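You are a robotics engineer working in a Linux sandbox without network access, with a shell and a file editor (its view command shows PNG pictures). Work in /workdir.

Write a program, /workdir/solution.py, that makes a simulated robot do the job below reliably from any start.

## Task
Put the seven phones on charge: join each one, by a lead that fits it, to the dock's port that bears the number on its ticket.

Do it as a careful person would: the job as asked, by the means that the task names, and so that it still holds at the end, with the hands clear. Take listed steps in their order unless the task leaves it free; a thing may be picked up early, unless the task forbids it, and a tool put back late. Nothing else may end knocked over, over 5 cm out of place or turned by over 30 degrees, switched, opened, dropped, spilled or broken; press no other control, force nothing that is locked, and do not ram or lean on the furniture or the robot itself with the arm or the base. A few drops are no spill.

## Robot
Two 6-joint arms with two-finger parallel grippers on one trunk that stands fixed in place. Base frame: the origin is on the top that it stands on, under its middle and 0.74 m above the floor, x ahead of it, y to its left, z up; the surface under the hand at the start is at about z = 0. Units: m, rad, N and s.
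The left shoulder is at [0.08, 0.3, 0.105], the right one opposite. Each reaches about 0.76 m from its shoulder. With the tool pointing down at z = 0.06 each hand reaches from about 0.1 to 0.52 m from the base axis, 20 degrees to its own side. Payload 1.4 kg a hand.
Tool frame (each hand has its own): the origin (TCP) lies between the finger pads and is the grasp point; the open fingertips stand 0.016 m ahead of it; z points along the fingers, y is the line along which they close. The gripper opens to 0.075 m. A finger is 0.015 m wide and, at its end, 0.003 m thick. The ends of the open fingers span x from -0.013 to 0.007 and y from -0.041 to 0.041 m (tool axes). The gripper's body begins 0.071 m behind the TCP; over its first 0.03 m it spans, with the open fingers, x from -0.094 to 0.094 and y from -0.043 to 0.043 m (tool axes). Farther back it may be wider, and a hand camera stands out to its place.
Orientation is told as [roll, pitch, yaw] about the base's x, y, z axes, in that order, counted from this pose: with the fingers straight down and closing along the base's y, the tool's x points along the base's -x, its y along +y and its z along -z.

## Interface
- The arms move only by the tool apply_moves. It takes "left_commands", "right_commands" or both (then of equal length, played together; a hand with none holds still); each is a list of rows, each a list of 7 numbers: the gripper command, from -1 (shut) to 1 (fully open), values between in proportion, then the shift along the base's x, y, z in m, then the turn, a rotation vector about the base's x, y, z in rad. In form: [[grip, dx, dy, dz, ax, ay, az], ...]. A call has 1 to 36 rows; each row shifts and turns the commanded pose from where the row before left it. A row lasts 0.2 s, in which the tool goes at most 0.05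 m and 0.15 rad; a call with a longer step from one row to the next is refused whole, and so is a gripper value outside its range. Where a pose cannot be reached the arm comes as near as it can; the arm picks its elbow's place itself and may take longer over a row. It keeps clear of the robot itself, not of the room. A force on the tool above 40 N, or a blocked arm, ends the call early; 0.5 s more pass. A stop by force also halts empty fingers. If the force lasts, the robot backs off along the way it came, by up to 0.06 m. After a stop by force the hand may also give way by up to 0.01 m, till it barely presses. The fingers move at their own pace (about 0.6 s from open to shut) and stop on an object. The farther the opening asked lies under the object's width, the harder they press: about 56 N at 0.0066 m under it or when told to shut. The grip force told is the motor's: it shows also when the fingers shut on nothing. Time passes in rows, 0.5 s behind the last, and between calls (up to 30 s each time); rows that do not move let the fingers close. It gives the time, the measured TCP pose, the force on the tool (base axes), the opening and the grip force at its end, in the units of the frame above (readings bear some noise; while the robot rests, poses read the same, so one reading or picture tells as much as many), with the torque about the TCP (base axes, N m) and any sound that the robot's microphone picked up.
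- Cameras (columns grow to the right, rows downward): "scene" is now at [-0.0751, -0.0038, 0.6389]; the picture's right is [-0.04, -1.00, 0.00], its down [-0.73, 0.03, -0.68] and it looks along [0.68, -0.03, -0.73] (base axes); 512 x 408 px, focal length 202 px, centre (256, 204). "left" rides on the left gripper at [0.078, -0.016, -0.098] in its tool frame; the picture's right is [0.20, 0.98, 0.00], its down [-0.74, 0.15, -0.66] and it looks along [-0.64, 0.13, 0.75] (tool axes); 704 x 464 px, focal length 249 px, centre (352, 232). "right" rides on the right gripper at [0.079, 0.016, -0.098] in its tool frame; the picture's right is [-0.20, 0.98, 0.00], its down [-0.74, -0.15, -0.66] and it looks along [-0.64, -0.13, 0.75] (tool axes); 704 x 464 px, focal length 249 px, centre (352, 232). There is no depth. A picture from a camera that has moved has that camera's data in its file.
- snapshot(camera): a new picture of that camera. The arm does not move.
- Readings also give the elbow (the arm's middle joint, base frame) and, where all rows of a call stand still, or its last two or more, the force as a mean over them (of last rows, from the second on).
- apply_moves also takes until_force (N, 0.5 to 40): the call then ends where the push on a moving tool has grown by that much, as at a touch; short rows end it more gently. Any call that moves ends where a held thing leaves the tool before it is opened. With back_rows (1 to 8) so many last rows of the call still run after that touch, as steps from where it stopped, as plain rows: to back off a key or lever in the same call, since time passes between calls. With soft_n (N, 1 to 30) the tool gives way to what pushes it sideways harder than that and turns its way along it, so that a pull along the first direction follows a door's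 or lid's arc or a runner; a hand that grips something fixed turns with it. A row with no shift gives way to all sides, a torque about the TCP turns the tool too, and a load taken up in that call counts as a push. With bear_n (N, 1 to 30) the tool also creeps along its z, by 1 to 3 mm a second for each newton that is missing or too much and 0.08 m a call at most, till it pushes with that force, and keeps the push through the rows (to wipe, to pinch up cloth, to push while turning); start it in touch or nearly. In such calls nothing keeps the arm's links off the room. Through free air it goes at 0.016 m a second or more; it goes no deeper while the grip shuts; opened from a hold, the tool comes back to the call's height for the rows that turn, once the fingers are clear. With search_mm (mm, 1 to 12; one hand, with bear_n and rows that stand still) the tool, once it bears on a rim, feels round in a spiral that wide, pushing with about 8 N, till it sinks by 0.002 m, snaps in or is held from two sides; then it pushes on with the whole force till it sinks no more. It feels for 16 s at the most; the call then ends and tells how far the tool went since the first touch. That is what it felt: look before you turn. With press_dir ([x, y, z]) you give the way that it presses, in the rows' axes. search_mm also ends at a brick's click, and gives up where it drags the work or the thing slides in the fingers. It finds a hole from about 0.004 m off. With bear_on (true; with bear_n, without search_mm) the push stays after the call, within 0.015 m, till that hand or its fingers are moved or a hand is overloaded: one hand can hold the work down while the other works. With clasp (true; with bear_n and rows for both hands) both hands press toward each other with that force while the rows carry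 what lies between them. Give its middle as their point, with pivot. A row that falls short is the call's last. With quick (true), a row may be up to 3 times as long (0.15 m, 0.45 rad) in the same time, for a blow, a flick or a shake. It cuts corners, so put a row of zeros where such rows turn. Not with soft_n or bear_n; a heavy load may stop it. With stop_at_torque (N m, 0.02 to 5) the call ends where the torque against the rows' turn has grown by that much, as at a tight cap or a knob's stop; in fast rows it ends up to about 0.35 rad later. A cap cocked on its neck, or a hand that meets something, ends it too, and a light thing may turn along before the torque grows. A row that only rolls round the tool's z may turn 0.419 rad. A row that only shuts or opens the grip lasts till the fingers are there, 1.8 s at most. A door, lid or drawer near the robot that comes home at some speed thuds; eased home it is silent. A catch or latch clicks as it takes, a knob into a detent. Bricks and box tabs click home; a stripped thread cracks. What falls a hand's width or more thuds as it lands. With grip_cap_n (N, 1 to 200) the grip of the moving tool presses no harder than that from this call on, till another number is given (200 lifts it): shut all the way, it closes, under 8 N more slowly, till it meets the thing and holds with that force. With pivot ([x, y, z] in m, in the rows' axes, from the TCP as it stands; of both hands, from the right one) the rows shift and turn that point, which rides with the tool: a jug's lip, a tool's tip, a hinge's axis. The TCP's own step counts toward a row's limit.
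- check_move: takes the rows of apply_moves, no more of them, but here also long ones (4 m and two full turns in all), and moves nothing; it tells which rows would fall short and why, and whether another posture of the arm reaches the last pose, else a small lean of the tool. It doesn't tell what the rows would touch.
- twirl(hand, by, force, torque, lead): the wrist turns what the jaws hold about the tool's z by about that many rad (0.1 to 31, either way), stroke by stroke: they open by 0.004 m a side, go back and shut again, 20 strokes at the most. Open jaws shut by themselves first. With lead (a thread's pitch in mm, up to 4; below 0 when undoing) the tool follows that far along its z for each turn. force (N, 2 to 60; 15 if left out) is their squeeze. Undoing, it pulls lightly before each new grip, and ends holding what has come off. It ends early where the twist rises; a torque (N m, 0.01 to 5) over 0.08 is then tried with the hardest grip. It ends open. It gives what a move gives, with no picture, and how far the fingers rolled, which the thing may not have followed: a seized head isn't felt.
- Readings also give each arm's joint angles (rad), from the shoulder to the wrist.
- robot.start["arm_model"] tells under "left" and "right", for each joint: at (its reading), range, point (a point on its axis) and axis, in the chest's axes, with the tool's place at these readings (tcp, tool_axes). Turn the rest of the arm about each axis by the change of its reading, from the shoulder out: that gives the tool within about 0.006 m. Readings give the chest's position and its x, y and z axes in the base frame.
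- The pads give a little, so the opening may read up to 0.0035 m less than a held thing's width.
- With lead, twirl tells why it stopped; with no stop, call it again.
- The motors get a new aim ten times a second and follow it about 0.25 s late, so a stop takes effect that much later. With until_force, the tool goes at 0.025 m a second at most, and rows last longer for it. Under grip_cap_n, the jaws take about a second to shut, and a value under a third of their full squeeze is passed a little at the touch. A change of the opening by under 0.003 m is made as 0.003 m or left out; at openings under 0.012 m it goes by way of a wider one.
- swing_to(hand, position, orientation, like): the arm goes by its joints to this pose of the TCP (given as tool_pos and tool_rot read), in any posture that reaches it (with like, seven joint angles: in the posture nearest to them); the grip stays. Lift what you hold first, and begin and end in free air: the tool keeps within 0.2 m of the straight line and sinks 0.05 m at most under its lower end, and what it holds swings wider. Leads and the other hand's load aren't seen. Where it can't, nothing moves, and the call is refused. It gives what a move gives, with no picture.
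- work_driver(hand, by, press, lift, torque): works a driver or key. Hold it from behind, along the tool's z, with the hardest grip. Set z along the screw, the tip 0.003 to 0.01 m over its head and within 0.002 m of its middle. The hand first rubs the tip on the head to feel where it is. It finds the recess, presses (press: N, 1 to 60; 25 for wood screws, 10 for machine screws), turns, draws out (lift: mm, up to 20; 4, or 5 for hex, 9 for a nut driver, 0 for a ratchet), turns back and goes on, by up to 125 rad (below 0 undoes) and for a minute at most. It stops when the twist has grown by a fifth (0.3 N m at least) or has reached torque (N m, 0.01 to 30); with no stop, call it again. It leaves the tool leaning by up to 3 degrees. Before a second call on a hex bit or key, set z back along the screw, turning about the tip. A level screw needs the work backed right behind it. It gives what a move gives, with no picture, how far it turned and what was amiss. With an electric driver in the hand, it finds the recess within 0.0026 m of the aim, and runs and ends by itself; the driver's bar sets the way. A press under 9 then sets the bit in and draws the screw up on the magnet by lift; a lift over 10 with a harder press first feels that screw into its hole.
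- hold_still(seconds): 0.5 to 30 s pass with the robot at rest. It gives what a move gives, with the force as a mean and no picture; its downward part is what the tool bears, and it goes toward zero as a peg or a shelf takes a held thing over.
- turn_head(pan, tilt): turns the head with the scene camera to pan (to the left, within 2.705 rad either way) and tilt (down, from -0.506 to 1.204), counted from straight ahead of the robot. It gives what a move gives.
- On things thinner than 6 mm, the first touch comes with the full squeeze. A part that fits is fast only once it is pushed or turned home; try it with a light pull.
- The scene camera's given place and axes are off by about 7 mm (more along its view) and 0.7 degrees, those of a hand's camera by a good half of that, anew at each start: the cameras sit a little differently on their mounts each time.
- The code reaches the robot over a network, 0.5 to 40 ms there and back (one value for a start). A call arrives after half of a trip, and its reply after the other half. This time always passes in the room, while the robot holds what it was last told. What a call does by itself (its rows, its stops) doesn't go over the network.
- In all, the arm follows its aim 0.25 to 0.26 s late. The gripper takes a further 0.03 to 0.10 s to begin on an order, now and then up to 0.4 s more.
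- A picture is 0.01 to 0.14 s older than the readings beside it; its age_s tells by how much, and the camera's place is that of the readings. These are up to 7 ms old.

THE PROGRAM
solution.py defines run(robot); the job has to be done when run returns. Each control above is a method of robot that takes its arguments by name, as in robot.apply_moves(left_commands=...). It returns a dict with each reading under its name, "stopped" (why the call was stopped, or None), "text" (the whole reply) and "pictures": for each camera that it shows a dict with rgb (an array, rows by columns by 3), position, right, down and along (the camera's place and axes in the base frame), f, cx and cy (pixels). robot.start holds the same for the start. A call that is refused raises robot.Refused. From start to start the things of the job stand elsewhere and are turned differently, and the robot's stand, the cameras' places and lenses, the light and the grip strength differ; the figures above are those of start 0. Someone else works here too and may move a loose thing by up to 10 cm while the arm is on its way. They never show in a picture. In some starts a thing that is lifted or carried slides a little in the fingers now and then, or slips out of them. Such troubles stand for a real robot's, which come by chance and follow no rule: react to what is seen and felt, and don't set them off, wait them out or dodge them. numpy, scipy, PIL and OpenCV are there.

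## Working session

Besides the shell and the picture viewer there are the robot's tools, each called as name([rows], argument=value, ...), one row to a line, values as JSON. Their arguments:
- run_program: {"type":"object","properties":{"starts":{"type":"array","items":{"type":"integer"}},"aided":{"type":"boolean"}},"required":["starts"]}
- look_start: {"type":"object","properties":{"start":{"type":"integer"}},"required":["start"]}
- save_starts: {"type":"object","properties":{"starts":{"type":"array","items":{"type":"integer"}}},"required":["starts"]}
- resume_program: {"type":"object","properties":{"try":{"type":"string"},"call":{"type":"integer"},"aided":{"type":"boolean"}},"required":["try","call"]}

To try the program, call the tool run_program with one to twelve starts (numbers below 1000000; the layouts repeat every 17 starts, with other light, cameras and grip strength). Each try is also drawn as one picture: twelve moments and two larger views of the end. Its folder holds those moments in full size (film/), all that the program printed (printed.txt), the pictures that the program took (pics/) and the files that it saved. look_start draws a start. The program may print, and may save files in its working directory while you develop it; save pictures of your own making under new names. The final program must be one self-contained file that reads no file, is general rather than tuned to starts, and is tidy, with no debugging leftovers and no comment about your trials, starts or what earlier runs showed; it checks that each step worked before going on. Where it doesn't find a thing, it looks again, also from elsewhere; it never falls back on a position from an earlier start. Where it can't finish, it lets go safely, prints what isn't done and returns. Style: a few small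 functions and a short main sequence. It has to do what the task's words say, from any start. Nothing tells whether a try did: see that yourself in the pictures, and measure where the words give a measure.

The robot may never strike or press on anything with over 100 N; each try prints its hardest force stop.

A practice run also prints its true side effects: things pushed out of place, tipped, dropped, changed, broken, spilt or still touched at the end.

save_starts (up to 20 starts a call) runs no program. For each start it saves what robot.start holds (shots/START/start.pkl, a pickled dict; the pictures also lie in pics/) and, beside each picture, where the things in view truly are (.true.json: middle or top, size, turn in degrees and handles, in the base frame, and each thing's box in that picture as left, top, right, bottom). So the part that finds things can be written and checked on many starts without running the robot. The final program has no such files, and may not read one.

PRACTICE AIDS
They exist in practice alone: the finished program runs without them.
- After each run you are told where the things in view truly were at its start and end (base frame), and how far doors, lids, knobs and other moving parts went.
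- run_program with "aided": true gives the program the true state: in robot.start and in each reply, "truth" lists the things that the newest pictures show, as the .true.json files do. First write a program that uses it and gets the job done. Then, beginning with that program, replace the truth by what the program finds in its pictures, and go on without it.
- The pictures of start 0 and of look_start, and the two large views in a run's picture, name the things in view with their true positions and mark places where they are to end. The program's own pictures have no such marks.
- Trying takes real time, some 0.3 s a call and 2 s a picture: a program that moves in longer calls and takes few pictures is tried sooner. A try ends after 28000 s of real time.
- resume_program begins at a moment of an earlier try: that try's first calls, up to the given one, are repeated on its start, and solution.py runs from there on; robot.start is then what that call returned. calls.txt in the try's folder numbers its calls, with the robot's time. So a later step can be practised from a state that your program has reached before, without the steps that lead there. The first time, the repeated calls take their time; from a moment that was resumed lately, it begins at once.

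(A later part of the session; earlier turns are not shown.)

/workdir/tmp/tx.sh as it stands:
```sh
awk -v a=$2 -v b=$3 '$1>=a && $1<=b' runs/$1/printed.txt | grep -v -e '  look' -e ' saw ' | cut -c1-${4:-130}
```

run_program(starts=[85,86,87,88,89,90,94,95,96,97,98,99], aided=true)

```text
start 85: the program ran to its end; ended at 1129 s after 943 calls; force stops 0; side effects: none; picture: runs/028_start85/film.png
truly, at the start (base frame, m): white dock lead middle [0.201, 0.233, 0.002]; white wide plug middle [0.306, 0.244, 0.004], turned -95.0 degrees; red dock lead middle [0.295, 0.15, 0.002]; red wide plug middle [0.392, 0.191, 0.004], turned -75.0 degrees; red slim plug middle [0.402, 0.152, 0.004], turned -78.0 degrees; grey dock lead middle [0.301, 0.078, 0.002]; grey wide plug middle [0.402, 0.095, 0.004], turned -88.0 degrees; grey round plug middle [0.409, 0.058, 0.005], turned -96.0 degrees; blue dock lead middle [0.285, -0.004, 0.003]; blue wide plug middle [0.389, 0.017, 0.004], turned -90.0 degrees; black dock lead middle [0.235, -0.04, 0.002]; black wide plug middle [0.336, -0.009, 0.004], turned -84.0 degrees; yellow dock lead middle [0.279, -0.236, 0.003]; yellow wide plug middle [0.359, -0.172, 0.004], turned -71.0 degrees; yellow round plug middle [0.389, -0.213, 0.005], turned -66.0 degrees; green dock lead middle [0.27, -0.257, 0.004]
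truly, at the end (base frame, m): white dock lead middle [0.347, 0.234, 0.024]; white wide plug middle [0.45, 0.298, 0.022], turned -90.0 degrees; red dock lead middle [0.347, 0.22, 0.025]; red wide plug middle [0.448, 0.21, 0.022], turned -90.0 degrees; red slim plug middle [0.437, 0.254, 0.064], turned -90.0 degrees; grey dock lead middle [0.36, 0.015, 0.026]; grey wide plug middle [0.45, -0.054, 0.022], turned -90.0 degrees; grey round plug middle [0.439, 0.078, 0.067], turned -90.0 degrees; blue dock lead middle [0.348, 0.057, 0.022]; blue wide plug middle [0.449, 0.122, 0.022], turned -90.0 degrees; blue slim plug middle [0.437, -0.01, 0.064], turned -90.0 degrees; black dock lead middle [0.358, -0.164, 0.026]; black wide plug middle [0.45, -0.23, 0.022], turned -90.0 degrees; black slim plug middle [0.437, -0.098, 0.064], turned -90.0 degrees; yellow dock lead middle [0.359, -0.194, 0.017]; yellow wide plug middle [0.449, -0.142, 0.022], turned -90.0 degrees

start 86: the program ran to its end; ended at 1322 s after 1023 calls; force stops 0; side effects: none; picture: runs/028_start86/film.png
truly, at the start (base frame, m): white dock lead middle [0.325, 0.306, 0.002]; white wide plug middle [0.426, 0.275, 0.004], turned -119.0 degrees; white slim plug middle [0.408, 0.239, 0.004], turned -119.0 degrees; red dock lead middle [0.308, 0.2, 0.002]; red wide plug middle [0.413, 0.195, 0.004], turned -104.0 degrees; red slim plug middle [0.404, 0.156, 0.004], turned -104.0 degrees; grey dock lead middle [0.24, -0.051, 0.002]; grey wide plug middle [0.321, 0.018, 0.004], turned -61.0 degrees; blue dock lead middle [0.333, -0.101, 0.003]; blue wide plug middle [0.409, -0.028, 0.004], turned -62.0 degrees; blue slim plug middle [0.429, -0.063, 0.004], turned -62.0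 degrees; black dock lead middle [0.238, -0.138, 0.002]; black wide plug middle [0.342, -0.116, 0.004], turned -89.0 degrees; black slim plug middle [0.343, -0.156, 0.004], turned -89.0 degrees; yellow dock lead middle [0.318, -0.208, 0.002]; yellow wide plug middle [0.424, -0.214, 0.004], turned -104.0 degrees
truly, at the end (base frame, m): white dock lead middle [0.346, 0.183, 0.024]; white wide plug middle [0.45, 0.248, 0.022], turned -90.0 degrees; white slim plug middle [0.437, 0.116, 0.064], turned -90.0 degrees; red dock lead middle [0.347, 0.171, 0.026]; red wide plug middle [0.45, 0.16, 0.022], turned -90.0 degrees; red slim plug middle [0.437, 0.204, 0.065], turned -90.0 degrees; grey dock lead middle [0.365, -0.032, 0.026]; grey wide plug middle [0.449, -0.104, 0.022], turned -90.0 degrees; grey round plug middle [0.439, 0.028, 0.067], turned -90.0 degrees; blue dock lead middle [0.35, 0.007, 0.019]; blue wide plug middle [0.449, 0.072, 0.022], turned -90.0 degrees; blue slim plug middle [0.436, -0.059, 0.064], turned -95.0 degrees; black dock lead middle [0.355, -0.217, 0.032]; black wide plug middle [0.45, -0.28, 0.022], turned -90.0 degrees; black slim plug middle [0.437, -0.148, 0.064], turned -90.0 degrees; yellow dock lead middle [0.344, -0.208, 0.022]

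start 87: the program ran to its end; ended at 1248 s after 1026 calls; force stops 0; side effects: none; picture: runs/028_start87/film.png
truly, at the start (base frame, m): white dock lead middle [0.251, 0.224, 0.003]; white wide plug middle [0.334, 0.286, 0.004], turned -64.0 degrees; white slim plug middle [0.355, 0.252, 0.004], turned -68.0 degrees; red dock lead middle [0.244, 0.172, 0.003]; red wide plug middle [0.349, 0.177, 0.004], turned -96.0 degrees; red slim plug middle [0.346, 0.138, 0.004], turned -99.0 degrees; grey dock lead middle [0.318, 0.073, 0.002]; grey wide plug middle [0.421, 0.096, 0.004], turned -89.0 degrees; grey round plug middle [0.424, 0.056, 0.005], turned -89.0 degrees; blue dock lead middle [0.265, -0.01, 0.002]; blue wide plug middle [0.364, 0.027, 0.004], turned -80.0 degrees; blue slim plug middle [0.372, -0.012, 0.004], turned -81.0 degrees; black dock lead middle [0.328, 0.023, 0.007]; black wide plug middle [0.423, -0.017, 0.004], turned -123.0 degrees; black slim plug middle [0.402, -0.051, 0.004], turned -123.0 degrees; yellow dock lead middle [0.28, -0.131, 0.002]
truly, at the end (base frame, m): white dock lead middle [0.347, 0.24, 0.026]; white wide plug middle [0.45, 0.298, 0.022], turned -90.0 degrees; white slim plug middle [0.437, 0.166, 0.064], turned -90.0 degrees; red dock lead middle [0.349, 0.217, 0.032]; red wide plug middle [0.449, 0.21, 0.022], turned -89.0 degrees; red slim plug middle [0.437, 0.254, 0.065], turned -89.0 degrees; grey dock lead middle [0.36, 0.015, 0.025]; grey wide plug middle [0.45, -0.054, 0.022], turned -90.0 degrees; grey round plug middle [0.439, 0.078, 0.066], turned -90.0 degrees; blue dock lead middle [0.348, 0.057, 0.022]; blue wide plug middle [0.449, 0.122, 0.022], turned -90.0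 degrees; blue slim plug middle [0.437, -0.01, 0.064], turned -90.0 degrees; black dock lead middle [0.36, -0.17, 0.032]; black wide plug middle [0.45, -0.23, 0.022], turned -90.0 degrees; black slim plug middle [0.437, -0.098, 0.064], turned -90.0 degrees; yellow dock lead middle [0.343, -0.161, 0.022]

start 88: the program ran to its end; ended at 842 s after 703 calls; force stops 0; side effects: none; picture: runs/028_start88/film.png
truly, at the start (base frame, m): white dock lead middle [0.27, 0.379, 0.002]; white wide plug middle [0.374, 0.356, 0.004], turned -114.0 degrees; white slim plug middle [0.359, 0.319, 0.004], turned -114.0 degrees; red dock lead middle [0.219, 0.219, 0.002]; red wide plug middle [0.325, 0.226, 0.004], turned -97.0 degrees; red slim plug middle [0.321, 0.186, 0.004], turned -97.0 degrees; grey dock lead middle [0.31, 0.159, 0.002]; grey wide plug middle [0.416, 0.138, 0.004], turned -128.0 degrees; grey round plug middle [0.393, 0.105, 0.005], turned -128.0 degrees; blue dock lead middle [0.317, 0.012, 0.002]; blue wide plug middle [0.417, 0.049, 0.004], turned -80.0 degrees; black dock lead middle [0.305, -0.046, 0.002]; black wide plug middle [0.41, -0.033, 0.004], turned -92.0 degrees; black slim plug middle [0.408, -0.073, 0.004], turned -96.0 degrees; yellow dock lead middle [0.254, -0.146, 0.002]; yellow wide plug middle [0.352, -0.107, 0.004], turned -80.0 degrees
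truly, at the end (base frame, m): white dock lead middle [0.346, 0.284, 0.025]; white wide plug middle [0.45, 0.348, 0.022], turned -90.0 degrees; red dock lead middle [0.346, 0.275, 0.025]; red wide plug middle [0.45, 0.26, 0.022], turned -90.0 degrees; red slim plug middle [0.437, 0.304, 0.064], turned -90.0 degrees; grey dock lead middle [0.359, 0.067, 0.027]; grey wide plug middle [0.45, -0.004, 0.022], turned -90.0 degrees; grey round plug middle [0.439, 0.128, 0.066], turned -90.0 degrees; blue dock lead middle [0.348, 0.106, 0.021]; blue wide plug middle [0.449, 0.171, 0.022], turned -86.0 degrees; blue slim plug middle [0.437, 0.04, 0.064], turned -90.0 degrees; black dock lead middle [0.355, -0.117, 0.032]; black wide plug middle [0.45, -0.18, 0.022], turned -90.0 degrees; black slim plug middle [0.437, -0.048, 0.064], turned -90.0 degrees; yellow dock lead middle [0.344, -0.111, 0.022]; yellow wide plug middle [0.45, -0.092, 0.022], turned -90.0 degrees

start 89: the program ran to its end; ended at 886 s after 751 calls; force stops 0; side effects: none; picture: runs/028_start89/film.png
truly, at the start (base frame, m): white dock lead middle [0.202, 0.233, 0.002]; white wide plug middle [0.305, 0.257, 0.004], turned -88.0 degrees; white slim plug middle [0.307, 0.218, 0.004], turned -88.0 degrees; red dock lead middle [0.315, 0.184, 0.002]; red wide plug middle [0.418, 0.209, 0.004], turned -87.0 degrees; red slim plug middle [0.421, 0.169, 0.004], turned -87.0 degrees; grey dock lead middle [0.293, 0.089, 0.002]; grey wide plug middle [0.399, 0.087, 0.004], turned -102.0 degrees; grey round plug middle [0.393, 0.048, 0.005], turned -102.0 degrees; blue dock lead middle [0.273, -0.058, 0.004]; blue wide plug middle [0.346, 0.02, 0.004], turned -56.0 degrees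; blue slim plug middle [0.378, -0.029, 0.004], turned -65.0 degrees; black dock lead middle [0.309, -0.062, 0.002]; black wide plug middle [0.413, -0.086, 0.004], turned -114.0 degrees; black slim plug middle [0.397, -0.122, 0.004], turned -111.0 degrees; yellow dock lead middle [0.236, -0.228, 0.002]
truly, at the end (base frame, m): white dock lead middle [0.346, 0.234, 0.024]; white wide plug middle [0.45, 0.298, 0.022], turned -90.0 degrees; red dock lead middle [0.347, 0.221, 0.025]; red wide plug middle [0.45, 0.21, 0.022], turned -90.0 degrees; red slim plug middle [0.437, 0.254, 0.064], turned -90.0 degrees; grey dock lead middle [0.363, 0.02, 0.027]; grey wide plug middle [0.45, -0.054, 0.022], turned -90.0 degrees; grey round plug middle [0.439, 0.078, 0.067], turned -90.0 degrees; blue dock lead middle [0.349, 0.054, 0.02]; blue wide plug middle [0.449, 0.121, 0.023], turned -86.0 degrees; blue slim plug middle [0.437, -0.01, 0.064], turned -91.0 degrees; black dock lead middle [0.355, -0.167, 0.032]; black wide plug middle [0.45, -0.23, 0.022], turned -90.0 degrees; black slim plug middle [0.437, -0.098, 0.064], turned -90.0 degrees; yellow dock lead middle [0.344, -0.161, 0.021]; yellow wide plug middle [0.45, -0.142, 0.022], turned -90.0 degrees

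start 90: the program ran to its end; ended at 1268 s after 939 calls; force stops 0; side effects: none; picture: runs/028_start90/film.png
truly, at the start (base frame, m): white dock lead middle [0.237, 0.263, 0.002]; white wide plug middle [0.341, 0.241, 0.004], turned -113.0 degrees; white slim plug middle [0.326, 0.204, 0.004], turned -113.0 degrees; red dock lead middle [0.303, 0.123, 0.002]; red wide plug middle [0.404, 0.154, 0.004], turned -84.0 degrees; red slim plug middle [0.409, 0.115, 0.004], turned -84.0 degrees; grey dock lead middle [0.263, 0.008, 0.002]; grey wide plug middle [0.361, 0.049, 0.004], turned -78.0 degrees; blue dock lead middle [0.33, -0.077, 0.002]; blue wide plug middle [0.423, -0.026, 0.004], turned -72.0 degrees; blue slim plug middle [0.435, -0.064, 0.004], turned -73.0 degrees; black dock lead middle [0.272, -0.201, 0.002]; black wide plug middle [0.362, -0.145, 0.004], turned -69.0 degrees; black slim plug middle [0.377, -0.182, 0.004], turned -69.0 degrees; yellow dock lead middle [0.302, -0.295, 0.003]; yellow wide plug middle [0.392, -0.241, 0.004], turned -67.0 degrees
truly, at the end (base frame, m): white dock lead middle [0.346, 0.184, 0.024]; white wide plug middle [0.449, 0.248, 0.022], turned -90.0 degrees; white slim plug middle [0.437, 0.116, 0.064], turned -90.0 degrees; red dock lead middle [0.347, 0.171, 0.026]; red wide plug middle [0.45, 0.16, 0.022], turned -90.0 degrees; red slim plug middle [0.437, 0.204, 0.065], turned -90.0 degrees; grey dock lead middle [0.359, -0.038, 0.026]; grey wide plug middle [0.45, -0.104, 0.022], turned -90.0 degrees; grey round plug middle [0.439, 0.028, 0.067], turned -90.0 degrees; blue dock lead middle [0.43, -0.09, 0.021]; blue wide plug middle [0.447, 0.019, 0.004], turned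 -20.0 degrees; blue slim plug middle [0.437, -0.06, 0.064], turned -90.0 degrees; black dock lead middle [0.355, -0.217, 0.032]; black wide plug middle [0.45, -0.28, 0.022], turned -90.0 degrees; black slim plug middle [0.437, -0.148, 0.064], turned -90.0 degrees; yellow dock lead middle [0.344, -0.21, 0.022]

start 94: the program ran to its end; ended at 1264 s after 1058 calls; force stops 0; side effects: none; picture: runs/028_start94/film.png
truly, at the start (base frame, m): white dock lead middle [0.246, 0.172, 0.002]; white wide plug middle [0.349, 0.201, 0.004], turned -86.0 degrees; white slim plug middle [0.352, 0.161, 0.004], turned -86.0 degrees; red dock lead middle [0.254, 0.093, 0.002]; red wide plug middle [0.359, 0.078, 0.004], turned -109.0 degrees; grey dock lead middle [0.32, 0.095, 0.003]; grey wide plug middle [0.426, 0.092, 0.004], turned -104.0 degrees; grey round plug middle [0.419, 0.052, 0.005], turned -101.0 degrees; blue dock lead middle [0.255, -0.084, 0.002]; blue wide plug middle [0.36, -0.096, 0.004], turned -108.0 degrees; blue slim plug middle [0.349, -0.134, 0.004], turned -108.0 degrees; black dock lead middle [0.324, -0.244, 0.003]; black wide plug middle [0.411, -0.189, 0.004], turned -72.0 degrees; black slim plug middle [0.431, -0.225, 0.004], turned -73.0 degrees; yellow dock lead middle [0.233, -0.206, 0.002]; yellow wide plug middle [0.34, -0.192, 0.004], turned -93.0 degrees
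truly, at the end (base frame, m): white dock lead middle [0.346, 0.134, 0.024]; white wide plug middle [0.449, 0.198, 0.022], turned -90.0 degrees; white slim plug middle [0.437, 0.066, 0.064], turned -90.0 degrees; red dock lead middle [0.347, 0.123, 0.026]; red wide plug middle [0.449, 0.11, 0.022], turned -90.0 degrees; red slim plug middle [0.437, 0.154, 0.065], turned -90.0 degrees; grey dock lead middle [0.364, -0.078, 0.026]; grey wide plug middle [0.449, -0.154, 0.022], turned -90.0 degrees; grey round plug middle [0.439, -0.022, 0.067], turned -90.0 degrees; blue dock lead middle [0.351, -0.046, 0.017]; blue wide plug middle [0.45, 0.022, 0.022], turned -90.0 degrees; blue slim plug middle [0.437, -0.11, 0.064], turned -90.0 degrees; black dock lead middle [0.357, -0.266, 0.027]; black wide plug middle [0.45, -0.33, 0.022], turned -90.0 degrees; black slim plug middle [0.437, -0.198, 0.064], turned -90.0 degrees; yellow dock lead middle [0.345, -0.258, 0.02]

start 95: the program ran to its end; ended at 808 s after 708 calls; force stops 0; side effects: none; picture: runs/028_start95/film.png
truly, at the start (base frame, m): white dock lead middle [0.243, 0.174, 0.002]; white wide plug middle [0.315, 0.252, 0.004], turned -54.0 degrees; white slim plug middle [0.339, 0.22, 0.004], turned -54.0 degrees; red dock lead middle [0.273, 0.106, 0.002]; red wide plug middle [0.354, 0.174, 0.004], turned -61.0 degrees; red slim plug middle [0.374, 0.14, 0.004], turned -61.0 degrees; grey dock lead middle [0.325, 0.018, 0.003]; grey wide plug middle [0.422, 0.061, 0.004], turned -78.0 degrees; grey round plug middle [0.432, 0.022, 0.005], turned -76.0 degrees; blue dock lead middle [0.259, -0.045, 0.002]; blue wide plug middle [0.33, 0.036, 0.007], turned -55.0 degrees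; blue slim plug middle [0.365, -0.017, 0.004], turned -64.0 degrees; black dock lead middle [0.327, -0.109, 0.002]; black wide plug middle [0.423, -0.064, 0.004], turned -76.0 degrees; black slim plug middle [0.433, -0.103, 0.004], turned -76.0 degrees; yellow dock lead middle [0.264, -0.168, 0.002]
truly, at the end (base frame, m): white dock lead middle [0.346, 0.234, 0.025]; white wide plug middle [0.45, 0.298, 0.022], turned -90.0 degrees; white slim plug middle [0.437, 0.166, 0.064], turned -90.0 degrees; red dock lead middle [0.346, 0.224, 0.025]; red wide plug middle [0.45, 0.21, 0.022], turned -90.0 degrees; red slim plug middle [0.437, 0.254, 0.065], turned -90.0 degrees; grey dock lead middle [0.365, 0.025, 0.028]; grey wide plug middle [0.45, -0.054, 0.022], turned -90.0 degrees; grey round plug middle [0.439, 0.078, 0.067], turned -90.0 degrees; blue dock lead middle [0.35, 0.059, 0.02]; blue wide plug middle [0.449, 0.121, 0.023], turned -88.0 degrees; blue slim plug middle [0.437, -0.01, 0.064], turned -90.0 degrees; black dock lead middle [0.355, -0.167, 0.032]; black wide plug middle [0.45, -0.23, 0.022], turned -90.0 degrees; black slim plug middle [0.437, -0.098, 0.064], turned -90.0 degrees; yellow dock lead middle [0.344, -0.159, 0.022]

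start 96: the program ran to its end; ended at 916 s after 714 calls; force stops 0; side effects: none; picture: runs/028_start96/film.png
truly, at the start (base frame, m): white dock lead middle [0.278, 0.266, 0.002]; white wide plug middle [0.383, 0.289, 0.004], turned -87.0 degrees; white slim plug middle [0.382, 0.248, 0.004], turned -92.0 degrees; red dock lead middle [0.32, 0.207, 0.002]; red wide plug middle [0.428, 0.209, 0.004], turned -99.0 degrees; red slim plug middle [0.417, 0.171, 0.004], turned -99.0 degrees; grey dock lead middle [0.281, 0.116, 0.002]; grey wide plug middle [0.387, 0.11, 0.004], turned -105.0 degrees; grey round plug middle [0.379, 0.07, 0.005], turned -105.0 degrees; blue dock lead middle [0.252, -0.018, 0.003]; blue wide plug middle [0.358, -0.003, 0.004], turned -92.0 degrees; blue slim plug middle [0.355, -0.041, 0.004], turned -94.0 degrees; black dock lead middle [0.325, -0.045, 0.002]; black wide plug middle [0.43, -0.062, 0.004], turned -113.0 degrees; black slim plug middle [0.416, -0.1, 0.004], turned -111.0 degrees; yellow dock lead middle [0.253, -0.15, 0.002]
truly, at the end (base frame, m): white dock lead middle [0.346, 0.234, 0.025]; white wide plug middle [0.45, 0.298, 0.022], turned -90.0 degrees; red dock lead middle [0.346, 0.225, 0.025]; red wide plug middle [0.449, 0.21, 0.022], turned -90.0 degrees; red slim plug middle [0.437, 0.254, 0.065], turned -90.0 degrees; grey dock lead middle [0.36, 0.015, 0.026]; grey wide plug middle [0.45, -0.054, 0.022], turned -90.0 degrees; grey round plug middle [0.439, 0.078, 0.067], turned -90.0 degrees; blue dock lead middle [0.348, 0.058, 0.021]; blue wide plug middle [0.45, 0.122, 0.022], turned -90.0 degrees; blue slim plug middle [0.437, -0.01, 0.064], turned -91.0 degrees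; black dock lead middle [0.355, -0.166, 0.031]; black wide plug middle [0.449, -0.23, 0.022], turned -91.0 degrees; black slim plug middle [0.437, -0.098, 0.064], turned -90.0 degrees; yellow dock lead middle [0.344, -0.158, 0.022]; yellow wide plug middle [0.45, -0.142, 0.022], turned -90.0 degrees

start 97: the program ran to its end; ended at 1107 s after 902 calls; force stops 0; side effects: none; picture: runs/028_start97/film.png
truly, at the start (base frame, m): white dock lead middle [0.178, 0.137, 0.002]; white wide plug middle [0.282, 0.159, 0.004], turned -89.0 degrees; white slim plug middle [0.283, 0.119, 0.004], turned -89.0 degrees; red dock lead middle [0.322, 0.258, 0.002]; red wide plug middle [0.42, 0.22, 0.004], turned -123.0 degrees; red slim plug middle [0.399, 0.185, 0.004], turned -123.0 degrees; grey dock lead middle [0.251, 0.019, 0.002]; grey wide plug middle [0.356, 0.032, 0.004], turned -94.0 degrees; grey round plug middle [0.355, -0.008, 0.005], turned -94.0 degrees; blue dock lead middle [0.32, 0.012, 0.006]; blue wide plug middle [0.424, 0.019, 0.004], turned -97.0 degrees; blue slim plug middle [0.42, -0.021, 0.004], turned -97.0 degrees; black dock lead middle [0.257, -0.057, 0.002]; black wide plug middle [0.363, -0.058, 0.004], turned -102.0 degrees; black slim plug middle [0.356, -0.098, 0.004], turned -102.0 degrees; yellow dock lead middle [0.283, -0.228, 0.002]
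truly, at the end (base frame, m): white dock lead middle [0.346, 0.225, 0.025]; white wide plug middle [0.449, 0.21, 0.022], turned -90.0 degrees; white slim plug middle [0.437, 0.254, 0.065], turned -90.0 degrees; red dock lead middle [0.346, 0.234, 0.024]; red wide plug middle [0.45, 0.298, 0.022], turned -90.0 degrees; red slim plug middle [0.437, 0.166, 0.064], turned -90.0 degrees; grey dock lead middle [0.364, 0.019, 0.028]; grey wide plug middle [0.45, -0.054, 0.022], turned -90.0 degrees; grey round plug middle [0.439, 0.078, 0.067], turned -90.0 degrees; blue dock lead middle [0.351, 0.049, 0.017]; blue wide plug middle [0.449, 0.122, 0.022], turned -90.0 degrees; blue slim plug middle [0.436, -0.01, 0.064], turned -92.0 degrees; black dock lead middle [0.355, -0.167, 0.032]; black wide plug middle [0.45, -0.23, 0.022], turned -90.0 degrees; black slim plug middle [0.437, -0.098, 0.064], turned -90.0 degrees; yellow dock lead middle [0.344, -0.161, 0.022]

start 98: the program ran to its end; ended at 1029 s after 787 calls; force stops 0; side effects: none; picture: runs/028_start98/film.png
truly, at the start (base frame, m): white dock lead middle [0.257, 0.336, 0.003]; white wide plug middle [0.354, 0.379, 0.004], turned -81.0 degrees; white slim plug middle [0.363, 0.339, 0.004], turned -78.0 degrees; red dock lead middle [0.241, 0.313, 0.004]; red wide plug middle [0.346, 0.294, 0.004], turned -112.0 degrees; red slim plug middle [0.33, 0.256, 0.004], turned -108.0 degrees; grey dock lead middle [0.325, 0.189, 0.002]; grey wide plug middle [0.415, 0.244, 0.004], turned -69.0 degrees; grey round plug middle [0.431, 0.208, 0.005], turned -69.0 degrees; blue dock lead middle [0.263, 0.044, 0.003]; blue wide plug middle [0.358, 0.095, 0.004], turned -73.0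 degrees; blue slim plug middle [0.365, 0.059, 0.004], turned -72.0 degrees; black dock lead middle [0.267, 0.016, 0.005]; black wide plug middle [0.372, 0.008, 0.004], turned -105.0 degrees; black slim plug middle [0.363, -0.03, 0.004], turned -101.0 degrees; yellow dock lead middle [0.295, -0.123, 0.002]
truly, at the end (base frame, m): white dock lead middle [0.347, 0.333, 0.023]; white wide plug middle [0.45, 0.398, 0.022], turned -90.0 degrees; white slim plug middle [0.437, 0.266, 0.065], turned -90.0 degrees; red dock lead middle [0.346, 0.332, 0.024]; red wide plug middle [0.448, 0.31, 0.021], turned -90.0 degrees; red slim plug middle [0.437, 0.354, 0.065], turned -90.0 degrees; grey dock lead middle [0.359, 0.112, 0.025]; grey wide plug middle [0.45, 0.046, 0.022], turned -90.0 degrees; grey round plug middle [0.439, 0.178, 0.066], turned -90.0 degrees; blue dock lead middle [0.394, 0.111, 0.022]; blue wide plug middle [0.449, 0.222, 0.022], turned 91.0 degrees; black dock lead middle [0.38, -0.028, 0.029]; black wide plug middle [0.449, -0.13, 0.022], turned -90.0 degrees; black slim plug middle [0.437, 0.002, 0.064], turned -90.0 degrees; yellow dock lead middle [0.35, -0.046, 0.019]; yellow wide plug middle [0.45, -0.042, 0.022], turned -90.0 degrees

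start 99: the program ran to its end; ended at 1288 s after 1096 calls; force stops 0; side effects: none; picture: runs/028_start99/film.png
truly, at the start (base frame, m): white dock lead middle [0.263, 0.324, 0.002]; white wide plug middle [0.368, 0.308, 0.004], turned -110.0 degrees; white slim plug middle [0.355, 0.27, 0.004], turned -110.0 degrees; red dock lead middle [0.208, 0.172, 0.003]; red wide plug middle [0.309, 0.214, 0.004], turned -78.0 degrees; red slim plug middle [0.311, 0.168, 0.004], turned -80.0 degrees; grey dock lead middle [0.32, 0.169, 0.002]; grey wide plug middle [0.426, 0.17, 0.004], turned -100.0 degrees; grey round plug middle [0.421, 0.13, 0.005], turned -99.0 degrees; blue dock lead middle [0.259, -0.018, 0.002]; blue wide plug middle [0.345, 0.043, 0.004], turned -65.0 degrees; blue slim plug middle [0.363, 0.007, 0.004], turned -66.0 degrees; black dock lead middle [0.3, -0.101, 0.002]; black wide plug middle [0.39, -0.045, 0.004], turned -69.0 degrees; black slim plug middle [0.405, -0.082, 0.004], turned -69.0 degrees; yellow dock lead middle [0.318, -0.192, 0.003]
truly, at the end (base frame, m): white dock lead middle [0.346, 0.284, 0.024]; white wide plug middle [0.45, 0.348, 0.022], turned -90.0 degrees; white slim plug middle [0.437, 0.216, 0.064], turned -90.0 degrees; red dock lead middle [0.347, 0.273, 0.026]; red wide plug middle [0.45, 0.26, 0.022], turned -90.0 degrees; red slim plug middle [0.437, 0.304, 0.065], turned -90.0 degrees; grey dock lead middle [0.376, 0.079, 0.046]; grey wide plug middle [0.449, -0.004, 0.022], turned -91.0 degrees; grey round plug middle [0.439, 0.128, 0.066], turned -128.0 degrees; blue dock lead middle [0.35, 0.119, 0.025]; blue wide plug middle [0.449, 0.172, 0.022], turned -90.0 degrees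; blue slim plug middle [0.437, 0.04, 0.064], turned -91.0 degrees; black dock lead middle [0.357, -0.114, 0.027]; black wide plug middle [0.449, -0.18, 0.022], turned -90.0 degrees; black slim plug middle [0.437, -0.048, 0.064], turned -90.0 degrees; yellow dock lead middle [0.352, -0.136, 0.016]
```

```bash
cd /workdir; python tmp/sum.py 028 -q | cut -c1-1100; grep -h "inspect" runs/028*/printed.txt | awk '{m=0; for(i=5;i<=NF;i++){split($i,a,":"); if(a[2]>m){m=a[2];n=a[1]}}; print $1,$4,n,m}' | tr '\n' ';'
```

```text
028_start85 END 14 in 943 1129s 23:whitW(-142,254,-5)y-0.4 OK | 65:whitS(-139,192,-68)P lay-84,264" | 100:redW(-58,203,15) !132blk OK | 137:redS(-47,161,-8)P lay-99,132 | whitS+ 193:redS(-69,118,-32) !226blk OK | blueW+ blueS+ blacS+ yellW+ yellR+ 434:greeW(-101,-252,-53) w0.0z3.6 | 455:greeW(-109,-271,-43)y0.4 !494blk p2 OK | 523:greeS(-65,-323,-65) n3.3 n3.3 n3.3 SUNK lay-84,-264 p11 | 714:greeS(-66,-303,-37) w11.0z5.8 lay-82,-352 | 737:greeS(-87,-341,-35) w11.8z3.5 n3.5 !784reach OK | blacW+ greyW+ 880:greyR(-31,65,45)y-0.4 OK
028_start86 END 14 in 1023 1322s 23:whitS(-44,296,-28)P lay-114,340 | 42:whitS(-86,326,-17)P lay-129,344 | 62:whitW(-67,345,-28) !90blk p3 OK | 123:redS(-46,214,-13)P lay-84,176 | redW+ 177:redS(-36,158,-13)P lay-84,132 | 199:whitS(-20,332,35)tug77 w0.0z3.1 lay-142,264 | 220:whitS(-55,249,-10)y-0.4 p2 OK | redS+ blueW+ 356:blacW(-126,25,30)Py-0.4 w14.9z5.9 lay-85,-44 | 378:blueS(-8,36,25)tug42 lay-107,20 | 397:blacW(-88,2,15)P lay-88,-44 | blueS+ blacS+ yellW+ yellR+ 563:greeS(-71,-296,13)P lay-84,-352 | 580:greeW(-79,-257,13) !608blk OK | 613:greeS(-36,-369,-13) !647blk p2 OK | blacW+ 730:greyW(-129,82,28)y-0.4 w14.6z6.6 lay-85,68 | greyW+ 800:greyR(-18,8,23)tug52 lay-117,44 | 827:greyR(-64,89,52) n5.5/t1.2 n5.8/t1.5 n5.8/t1.2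 lay-84,84 p7 | 916:greyR(-57,89,2) w11.5z5.7 | 936:greyR(-52,88,2)y-0.4 w11.2z3.1 | 953:greyR(-45,84,-2)y0.4 n2.8/t3.5 n4.5/t3.1 n4.5/t3.4 OK
028_start87 END 14 in 1026 1248s 23:whitW(-115,300,25) w14.7z5.6 n3.0/t1.3 n3.0/t1.4 n3.0/t1.7 !49left lay-88,308 p1 | 67:whitW(-14,305,7) n-0.8/t-0.7 n-1.0/t-0.8 n-0.8/t-0.7 lay-85,308 p9 | whitW+ 276:whitS(-37,242,0)P lay-84,264 | redW+ 338:whitS(-26,231,-17) !375reach OK | 380:redS(-94,103,-45) w12.8z3.3 | 399:redS(-90,106,-47) n5.0/t4.9 n5.0/t4.8 n5.0/t4.8 lay-84,132 p7 | redS+ blacS+ yellW+ 629:yellR(-91,-215,-47) n-1.5 OK | 673:greeS(-58,-299,13)P lay-84,-352 | greeW+ greeS+ blacW+ blueS+ 863:greyW(-29,106,5)P lay-88,88 | blueW+ greyW+ 963:greyR(-31,65,45)y-0.4 OK
028_start88 END 14 in 703 842s 23:whitS(-93,276,-23)P lay-84,264 | whitW+ redW+ whitS+ 154:redS(-127,140,-32) w0.0z6.0 | 169:redS(-114,134,-47)y0.4 OK | 215:blacW(-41,-73,-2)P lay-103,-20 | blacS+ yellW+ yellR+ 343:greeS(-53,-303,8)P lay-84,-352 | greeW+ greeS+ blacW+ 497:blueW(-33,12,10)P lay-118,44 | blueS+ blueW+ greyW+ greyR+
028_start89 END 14 in 751 886s 23:whitW(-144,268,2) w14.8z5.0 n2.8/t2.7 n2.8/t2.2 OK | 67:whitS(-135,222,-32)P lay-84,264 | redW+ 131:redS(-31,180,2)P lay-84,132 | whitS+ 187:redS(-59,123,-30) !222blk p2 OK | 246:blacW(-38,-79,-23)P lay-88,-52 | blacS+ yellW+ yellR+ 374:greeS(-51,-283,5)P lay-84,-352 | 391:greeW(-55,-244,7) !421blk p2 OK | greeS+ blacW+ 531:blueW(-114,30,23)P lay-133,44 | blueS+ blueW+ greyW+ 670:greyR(-26,49,38)tug62 lay-127,76 | greyR+
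028_start90 END 13 in 939 1268s whitW+ 62:whitS(-106,217,-52)P lay-84,264 | redW+ 115:redS(-41,174,0)P lay-84,136 | whitS+ redS+ 222:blacW(-89,-83,20)P lay-88,-52 | blacS+ yellW+ 315:yellR(-41,-216,-13) !345blk OK | 350:greeS(-39,-334,-17)P lay-84,-352 | greeW+ greeS+ blacW+ blueS+ 539:greyW(-89,111,10)P lay-133,92 | 556:blueW(-25,37,5)tug46 lay-111,44 | blueW+ 622:greyW(-102,100,5)y-0.4 w14.8z5.0 !640pop n3.3/t2.0 n3.3/t1.5 n3.3/t1.6 OK | 692:cblueW MISSING | 711:blueW(-9,86,70)NOGRASP"" | 734:blueW(-9,87,70)PNOGRASP" | greyR+ 783:blueW(-9,86,70)NOGRASP""""""""""""""""""""""""""""""""""
028_start94 END 14 in 1058 1264s whitW+ 62:greyR(-34,162,-10)P lay-84,76 | 80:greyW(-24,201,-2)P lay-88,116 | 98:whitS(-54,231,-28)P lay-84,264" | redW+ whitS+ redS+ 268:blacW(-40,-76,17)P lay-88,-52 | 287:yellR(-118,-137,-10)P lay-84,-200 | 305:yellW(-101,-84,22)Py-0.4 w14.8z5.4 lay-85,-172 | 327:blacW(-62,-51,32)P lay-88,-52 | blacS+ 386:yellW(-74,-179,-52) !413blk !429blk !443blk !457blk !471blk !491blk !511blk !525blk !545blk !565blk p12 OK | 602:yellR(-57,-217,-35) !630blk !646blk p2 OK | 651:greeS(-41,-296,-13)P lay-84,-352 | greeW+ 707:greeS(-36,-371,-13) !741blk p2 OK | blacW+ 807:blueW(-90,11,-17)P lay-88,44 | blueS+ 864:greyR(-70,75,-17)P lay-114,68 | 881:greyW(-66,108,-13)P lay-88,92 | blueW+ 936:greyW(-66,94,-13) !972blk OK | 977:greyR(-25,46,37)tug62 lay-127,72 | greyR+
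028_start95 END 14 in 708 808s whitW+ 65:whitS(-82,205,-43)P lay-84,264 | redW+ whitS+ 157:redS(-57,134,-28) !192blk p2 OK | blacS+ yellW+ yellR+ 329:greeS(-31,-284,-15)P lay-84,-264 | greeW+ greeS+ 427:blacW(-20,-51,-2)y-0.4 !475reach OK | 481:greyR(-20,34,15)P lay-84,40 | blueS+ 542:blueW(-122,58,43) n4.8/t4.4 n4.8/t4.6 n4.8/t5.2 OK | greyW+ 627:greyR(-19,38,20)tug77 lay-142,72 | greyR+
028_start96 END 14 in 714 916s whitW+ 67:whitS(-40,239,-17)P lay-84,264 | redW+ 128:redS(-25,177,0)P lay-114,56 | whitS+ redS+ 238:blueW(-91,7,0)P lay-88,44 | blueS+ blacS+ yellW+ yellR+ greeW+ greeS+ 486:blacW(-21,-54,-7)y-0.4 !531blk OK | 539:greyR(-73,79,-15)P lay-99,76 | 555:greyW(-63,119,-13)P lay-88,100 | blueW+ greyW+ 651:greyR(-30,63,45)y-0.4 OK
028_start97 END 14 in 902 1107s redW+ 64:redS(-57,195,-30)P lay-84,264 | whitW+ redS+ whitS+ blacS+ yellW+ yellR+ 316:greeS(-95,-310,-5)P lay-84,-352 | 333:greeW(-89,-268,7) !371blk p2 OK | 376:greeS(-32,-368,-10) !408blk p4 OK | blacW+ 493:blueW(-27,28,-7)P lay-88,60 | 521:greyW(-95,42,-2)P w14.7z6.8 lay-103,92 | 543:greyR(-95,1,-7)Py0.4 lay-82,44 | blueS+ 604:blueW(-42,84,-5)y0.4 OK | greyW+ 713:greyR(-21,30,30)tug62 w0.0z3.6 lay-127,64 | 738:greyR(-50,91,43)y-0.4 n3.3/t0.5 n3.3/t-0.2 n3.3/t0.4 p7 OK
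028_start98 END 14 in 787 1029s whitW+ 60:whitS(-59,229,-13)P lay-84,264 | redW+ 112:greyW(-35,157,20)P lay-118,116 | whitS+ redS+ 213:blacW(-79,-84,-15)P lay-88,-60 | blacS+ yellW+ yellR+ greeW+ greeS+ blacW+ 478:blueW(-75,-9,62)Py-0.4 w14.5z7.7 lay-85,44 | 501:blueW(-86,18,58)P lay-88,44 | blueS+ 555:greyW(-78,129,28)P lay-133,104 | 573:greyW(-98,118,23)P lay-133,100 | 591:blueW(-99,40,92) lay-88,52 | 612:blueW(-85,61,53) w15.7z4.3 !653blk p2 OK | greyW+ 718:greyR(-86,69,73)y-0.4 p2 OK
028_start99 END 14 in 1096 1288s whitW+ 64:whitS(-89,212,-45)P lay-84,264 | 80:redW(-141,176,13) w14.8z6.4 lay-88,212 | redW+ whitS+ redS+ 223:blacW(-61,-82,20)P lay-88,36 | blacS+ yellW+ 320:yellR(-21,-198,30)y-0.4 p2 OK | 365:greeS(-78,-307,-28)P lay-84,-264 | greeW+ 445:greeS(-17,-301,0)tug77 lay-142,-264 LAG24 !457pop | 478:cgreeW MISSING | 498:greeW(-60,-276,2) n3.0 n4.0 n4.0 p3 OK | 559:greeS(-16,-333,-25)tug42 lay-107,-352 | greeS+ blacW+ 676:blueW(-105,5,25)P lay-88,44 | blueS+ 732:greyR(-31,90,-8)P lay-114,68 | 749:greyW(-32,128,-10)P lay-88,88 | blueW+ 804:greyW(-66,85,-17) !815left lay-88,88 | greyW+ 886:greyR(-20,29,28)tug112 w0.0z3.5 lay-177,60 | 914:greyR(-76,-29,-52) n2.8/t-0.9 n2.8/t-1.2 n2.8/t-1.1 lay-84,56 p7 | greyR+
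932 0 blackw 0.43;1012 0 blackw 0.41;1015 0 blackw 0.34;692 0 blackw 0.29;740 0 blackw 0.44;691 1 bluew 1.00;928 0 blackw 0.48;1047 0 blackw 0.40;697 0 blackw 0.39;703 0 blackw 0.39;891 0 blackw 0.43;776 0 blackw 0.41;478 1 greenw 1.01;1085 0 blackw 0.45;
```

```bash
cd /workdir; cp p1.py tmp/p1_028.py; cp p2.py tmp/p2_028.py; cat tmp/w1.py; python tmp/w1.py 028_start90:620,631,643,646,655,669,709,781; bash tmp/tx.sh 028_start90 622 672 130 | grep -v 'look\|saw'
```

```text
import sys; sys.path.insert(0,'/workdir/dev')
from lg import *
tiles=[]; logs={}
for a in sys.argv[1:]:
    d,sel=a.split(':')
    if d not in logs: logs[d]=Log(d)
    lg=logs[d]
    ks=[k for k in range(1,len(lg.L)) if lg.L[k][0]=='snapshot']
    for k in map(int,sel.split(',')):
        k=ks[k] if k<0 else min(ks,key=lambda j:abs(j-k))
        v=lg.view(k); im=np.uint8(255*(v.rgb[110:]/255)**.7)[...,::-1].copy(); cv2.putText(im,f'{d} {k}',(3,14),0,.5,(0,255,255),1); tiles.append(im)
sheet(tiles,2)
622 752s   drawback 3.8 room 4
622 752s == grey wide try 0 [-102 100 5] to [0 -44 0] q1.08 ('right', -0.4, 0.72, 20, True)
630 764s   down [0.3 3.3 5.1 0.9 -0.8 0.2]
632 765s   down [1.1 4. 5.1 1.1 -1.1 0.2]
634 766s   held [14.2 -4.8 -30.1 -1.4 42.2 0.4] width 0.0148 tip z 0.005
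635 767s    lag [0.3 1.3 11.6 0.8 -0.5 0.]
636 768s    lag [3.9 0.9 1.3 0.5 -0.8 -0.5]
637 770s    lag [3.2 0.8 -1.8 -0.3 -0.3 -0.2]
638 771s    lag [0. -1.3 0.9 0.1 0. -0.1]
639 772s    lag [-7.8 -11. 3.6 -1.6 1.1 0.2]
640 773s !! right heard: pop
640 773s    lag [-2.1 -8.5 -2.4 -2.1 0.4 -0.2]
641 774s    lag [2.6 -2.7 -0.9 -0.5 -0.9 -0.2]
642 774s    lag [2.3 -2. -2.1 -0.2 -0.7 -0.4]
643 775s    lag [2.1 -2.1 -5.4 -0.4 -0.2 -0.4]
644 776s    lag [1.8 -1.2 -4.4 -0.7 -0.4 -0.6]
645 776s   nose 3.3 width 0.0148 true [7.2 -0.1 2. -1. -0.5 1.5]
646 777s    lag [-0.9 -0.1 3.1 0.1 -0.2 0.1]
647 777s   nose 3.3 width 0.0148 true [7.3 -0.7 1.5 -0.5 -1.3 1.3]
648 778s    lag [1.5 -0.3 -3.2 -0.1 0.3 -0.1]
649 778s   nose 3.3 width 0.0148 true [6.7 -0.7 1.6 -0.9 -0.6 1.5]
650 780s    lag [0.6 0.8 5. -0. -0.8 0.5]
653 782s    go 2 [-14.7 1.2 0.5 -0.6 -0.2 0.7] true [-7.7 2.4 0.6 0. -1. 2.] [0.8 1.7 -0.2]
655 784s    go 3 [-7.2 0.2 0.6 -0.1 0.4 0.2] true [0.3 1.1 0.3 0. 0. 1.] [-2.6 -1. 0.]
657 786s    go 4 [-7.2 -0.9 -0.1 -0.1 0.1 -0.] true [0.3 -0.9 -0.1 0. -2. 1.] [-3. -1.9 -0.1]
657 786s   peck [-0. 0.] (0, 0)
659 789s    go 20 [-5.2 -0.3 0.2 -0.6 1.4 0.8] true [2.3 0.4 0.3 0. 0. 2.] [-7.5 -1.4 2.1]
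661 790s    go 41 [-4.4 -0.4 0. -0.3 0.5 0.6] true [2.3 0.1 0.6 0. -1. 1.] [-6.9 0.9 3.]
663 792s    go 66 [-3.4 -0.4 0. -0.3 0.4 0.5] true [3.3 0.1 0.6 0. -1. 1.] [-11.7 0.9 0.5]
665 794s    go 85 [-3. -0.4 0.1 -0.4 0.2 0.6] true [4.3 0.1 0.6 0. -1. 1.] [-14.5 -0.5 0.4]
667 795s    go 102 [-2.4 -0.4 0.1 -0.3 0.2 0.5] true [4.3 0.1 0.6 0. -1. 1.] [-16.9 -1.8 -0.4]
668 796s !! right heard: snap
669 796s    go 103 [1.8 -0.4 -0.1 -0. -0.5 0.2] true [9.3 0.1 0.9 0. -2. 1.] [-20.9 -0.2 3.1]
671 800s    go 13 [1.3 -0.3 -0. -0. 0.1 0.3] true [9.3 0.1 0.9 0. -2. 1.] [-2.5 0.4 1.4]
671 800s   outcome home
671 800s SEATED grey wide
```

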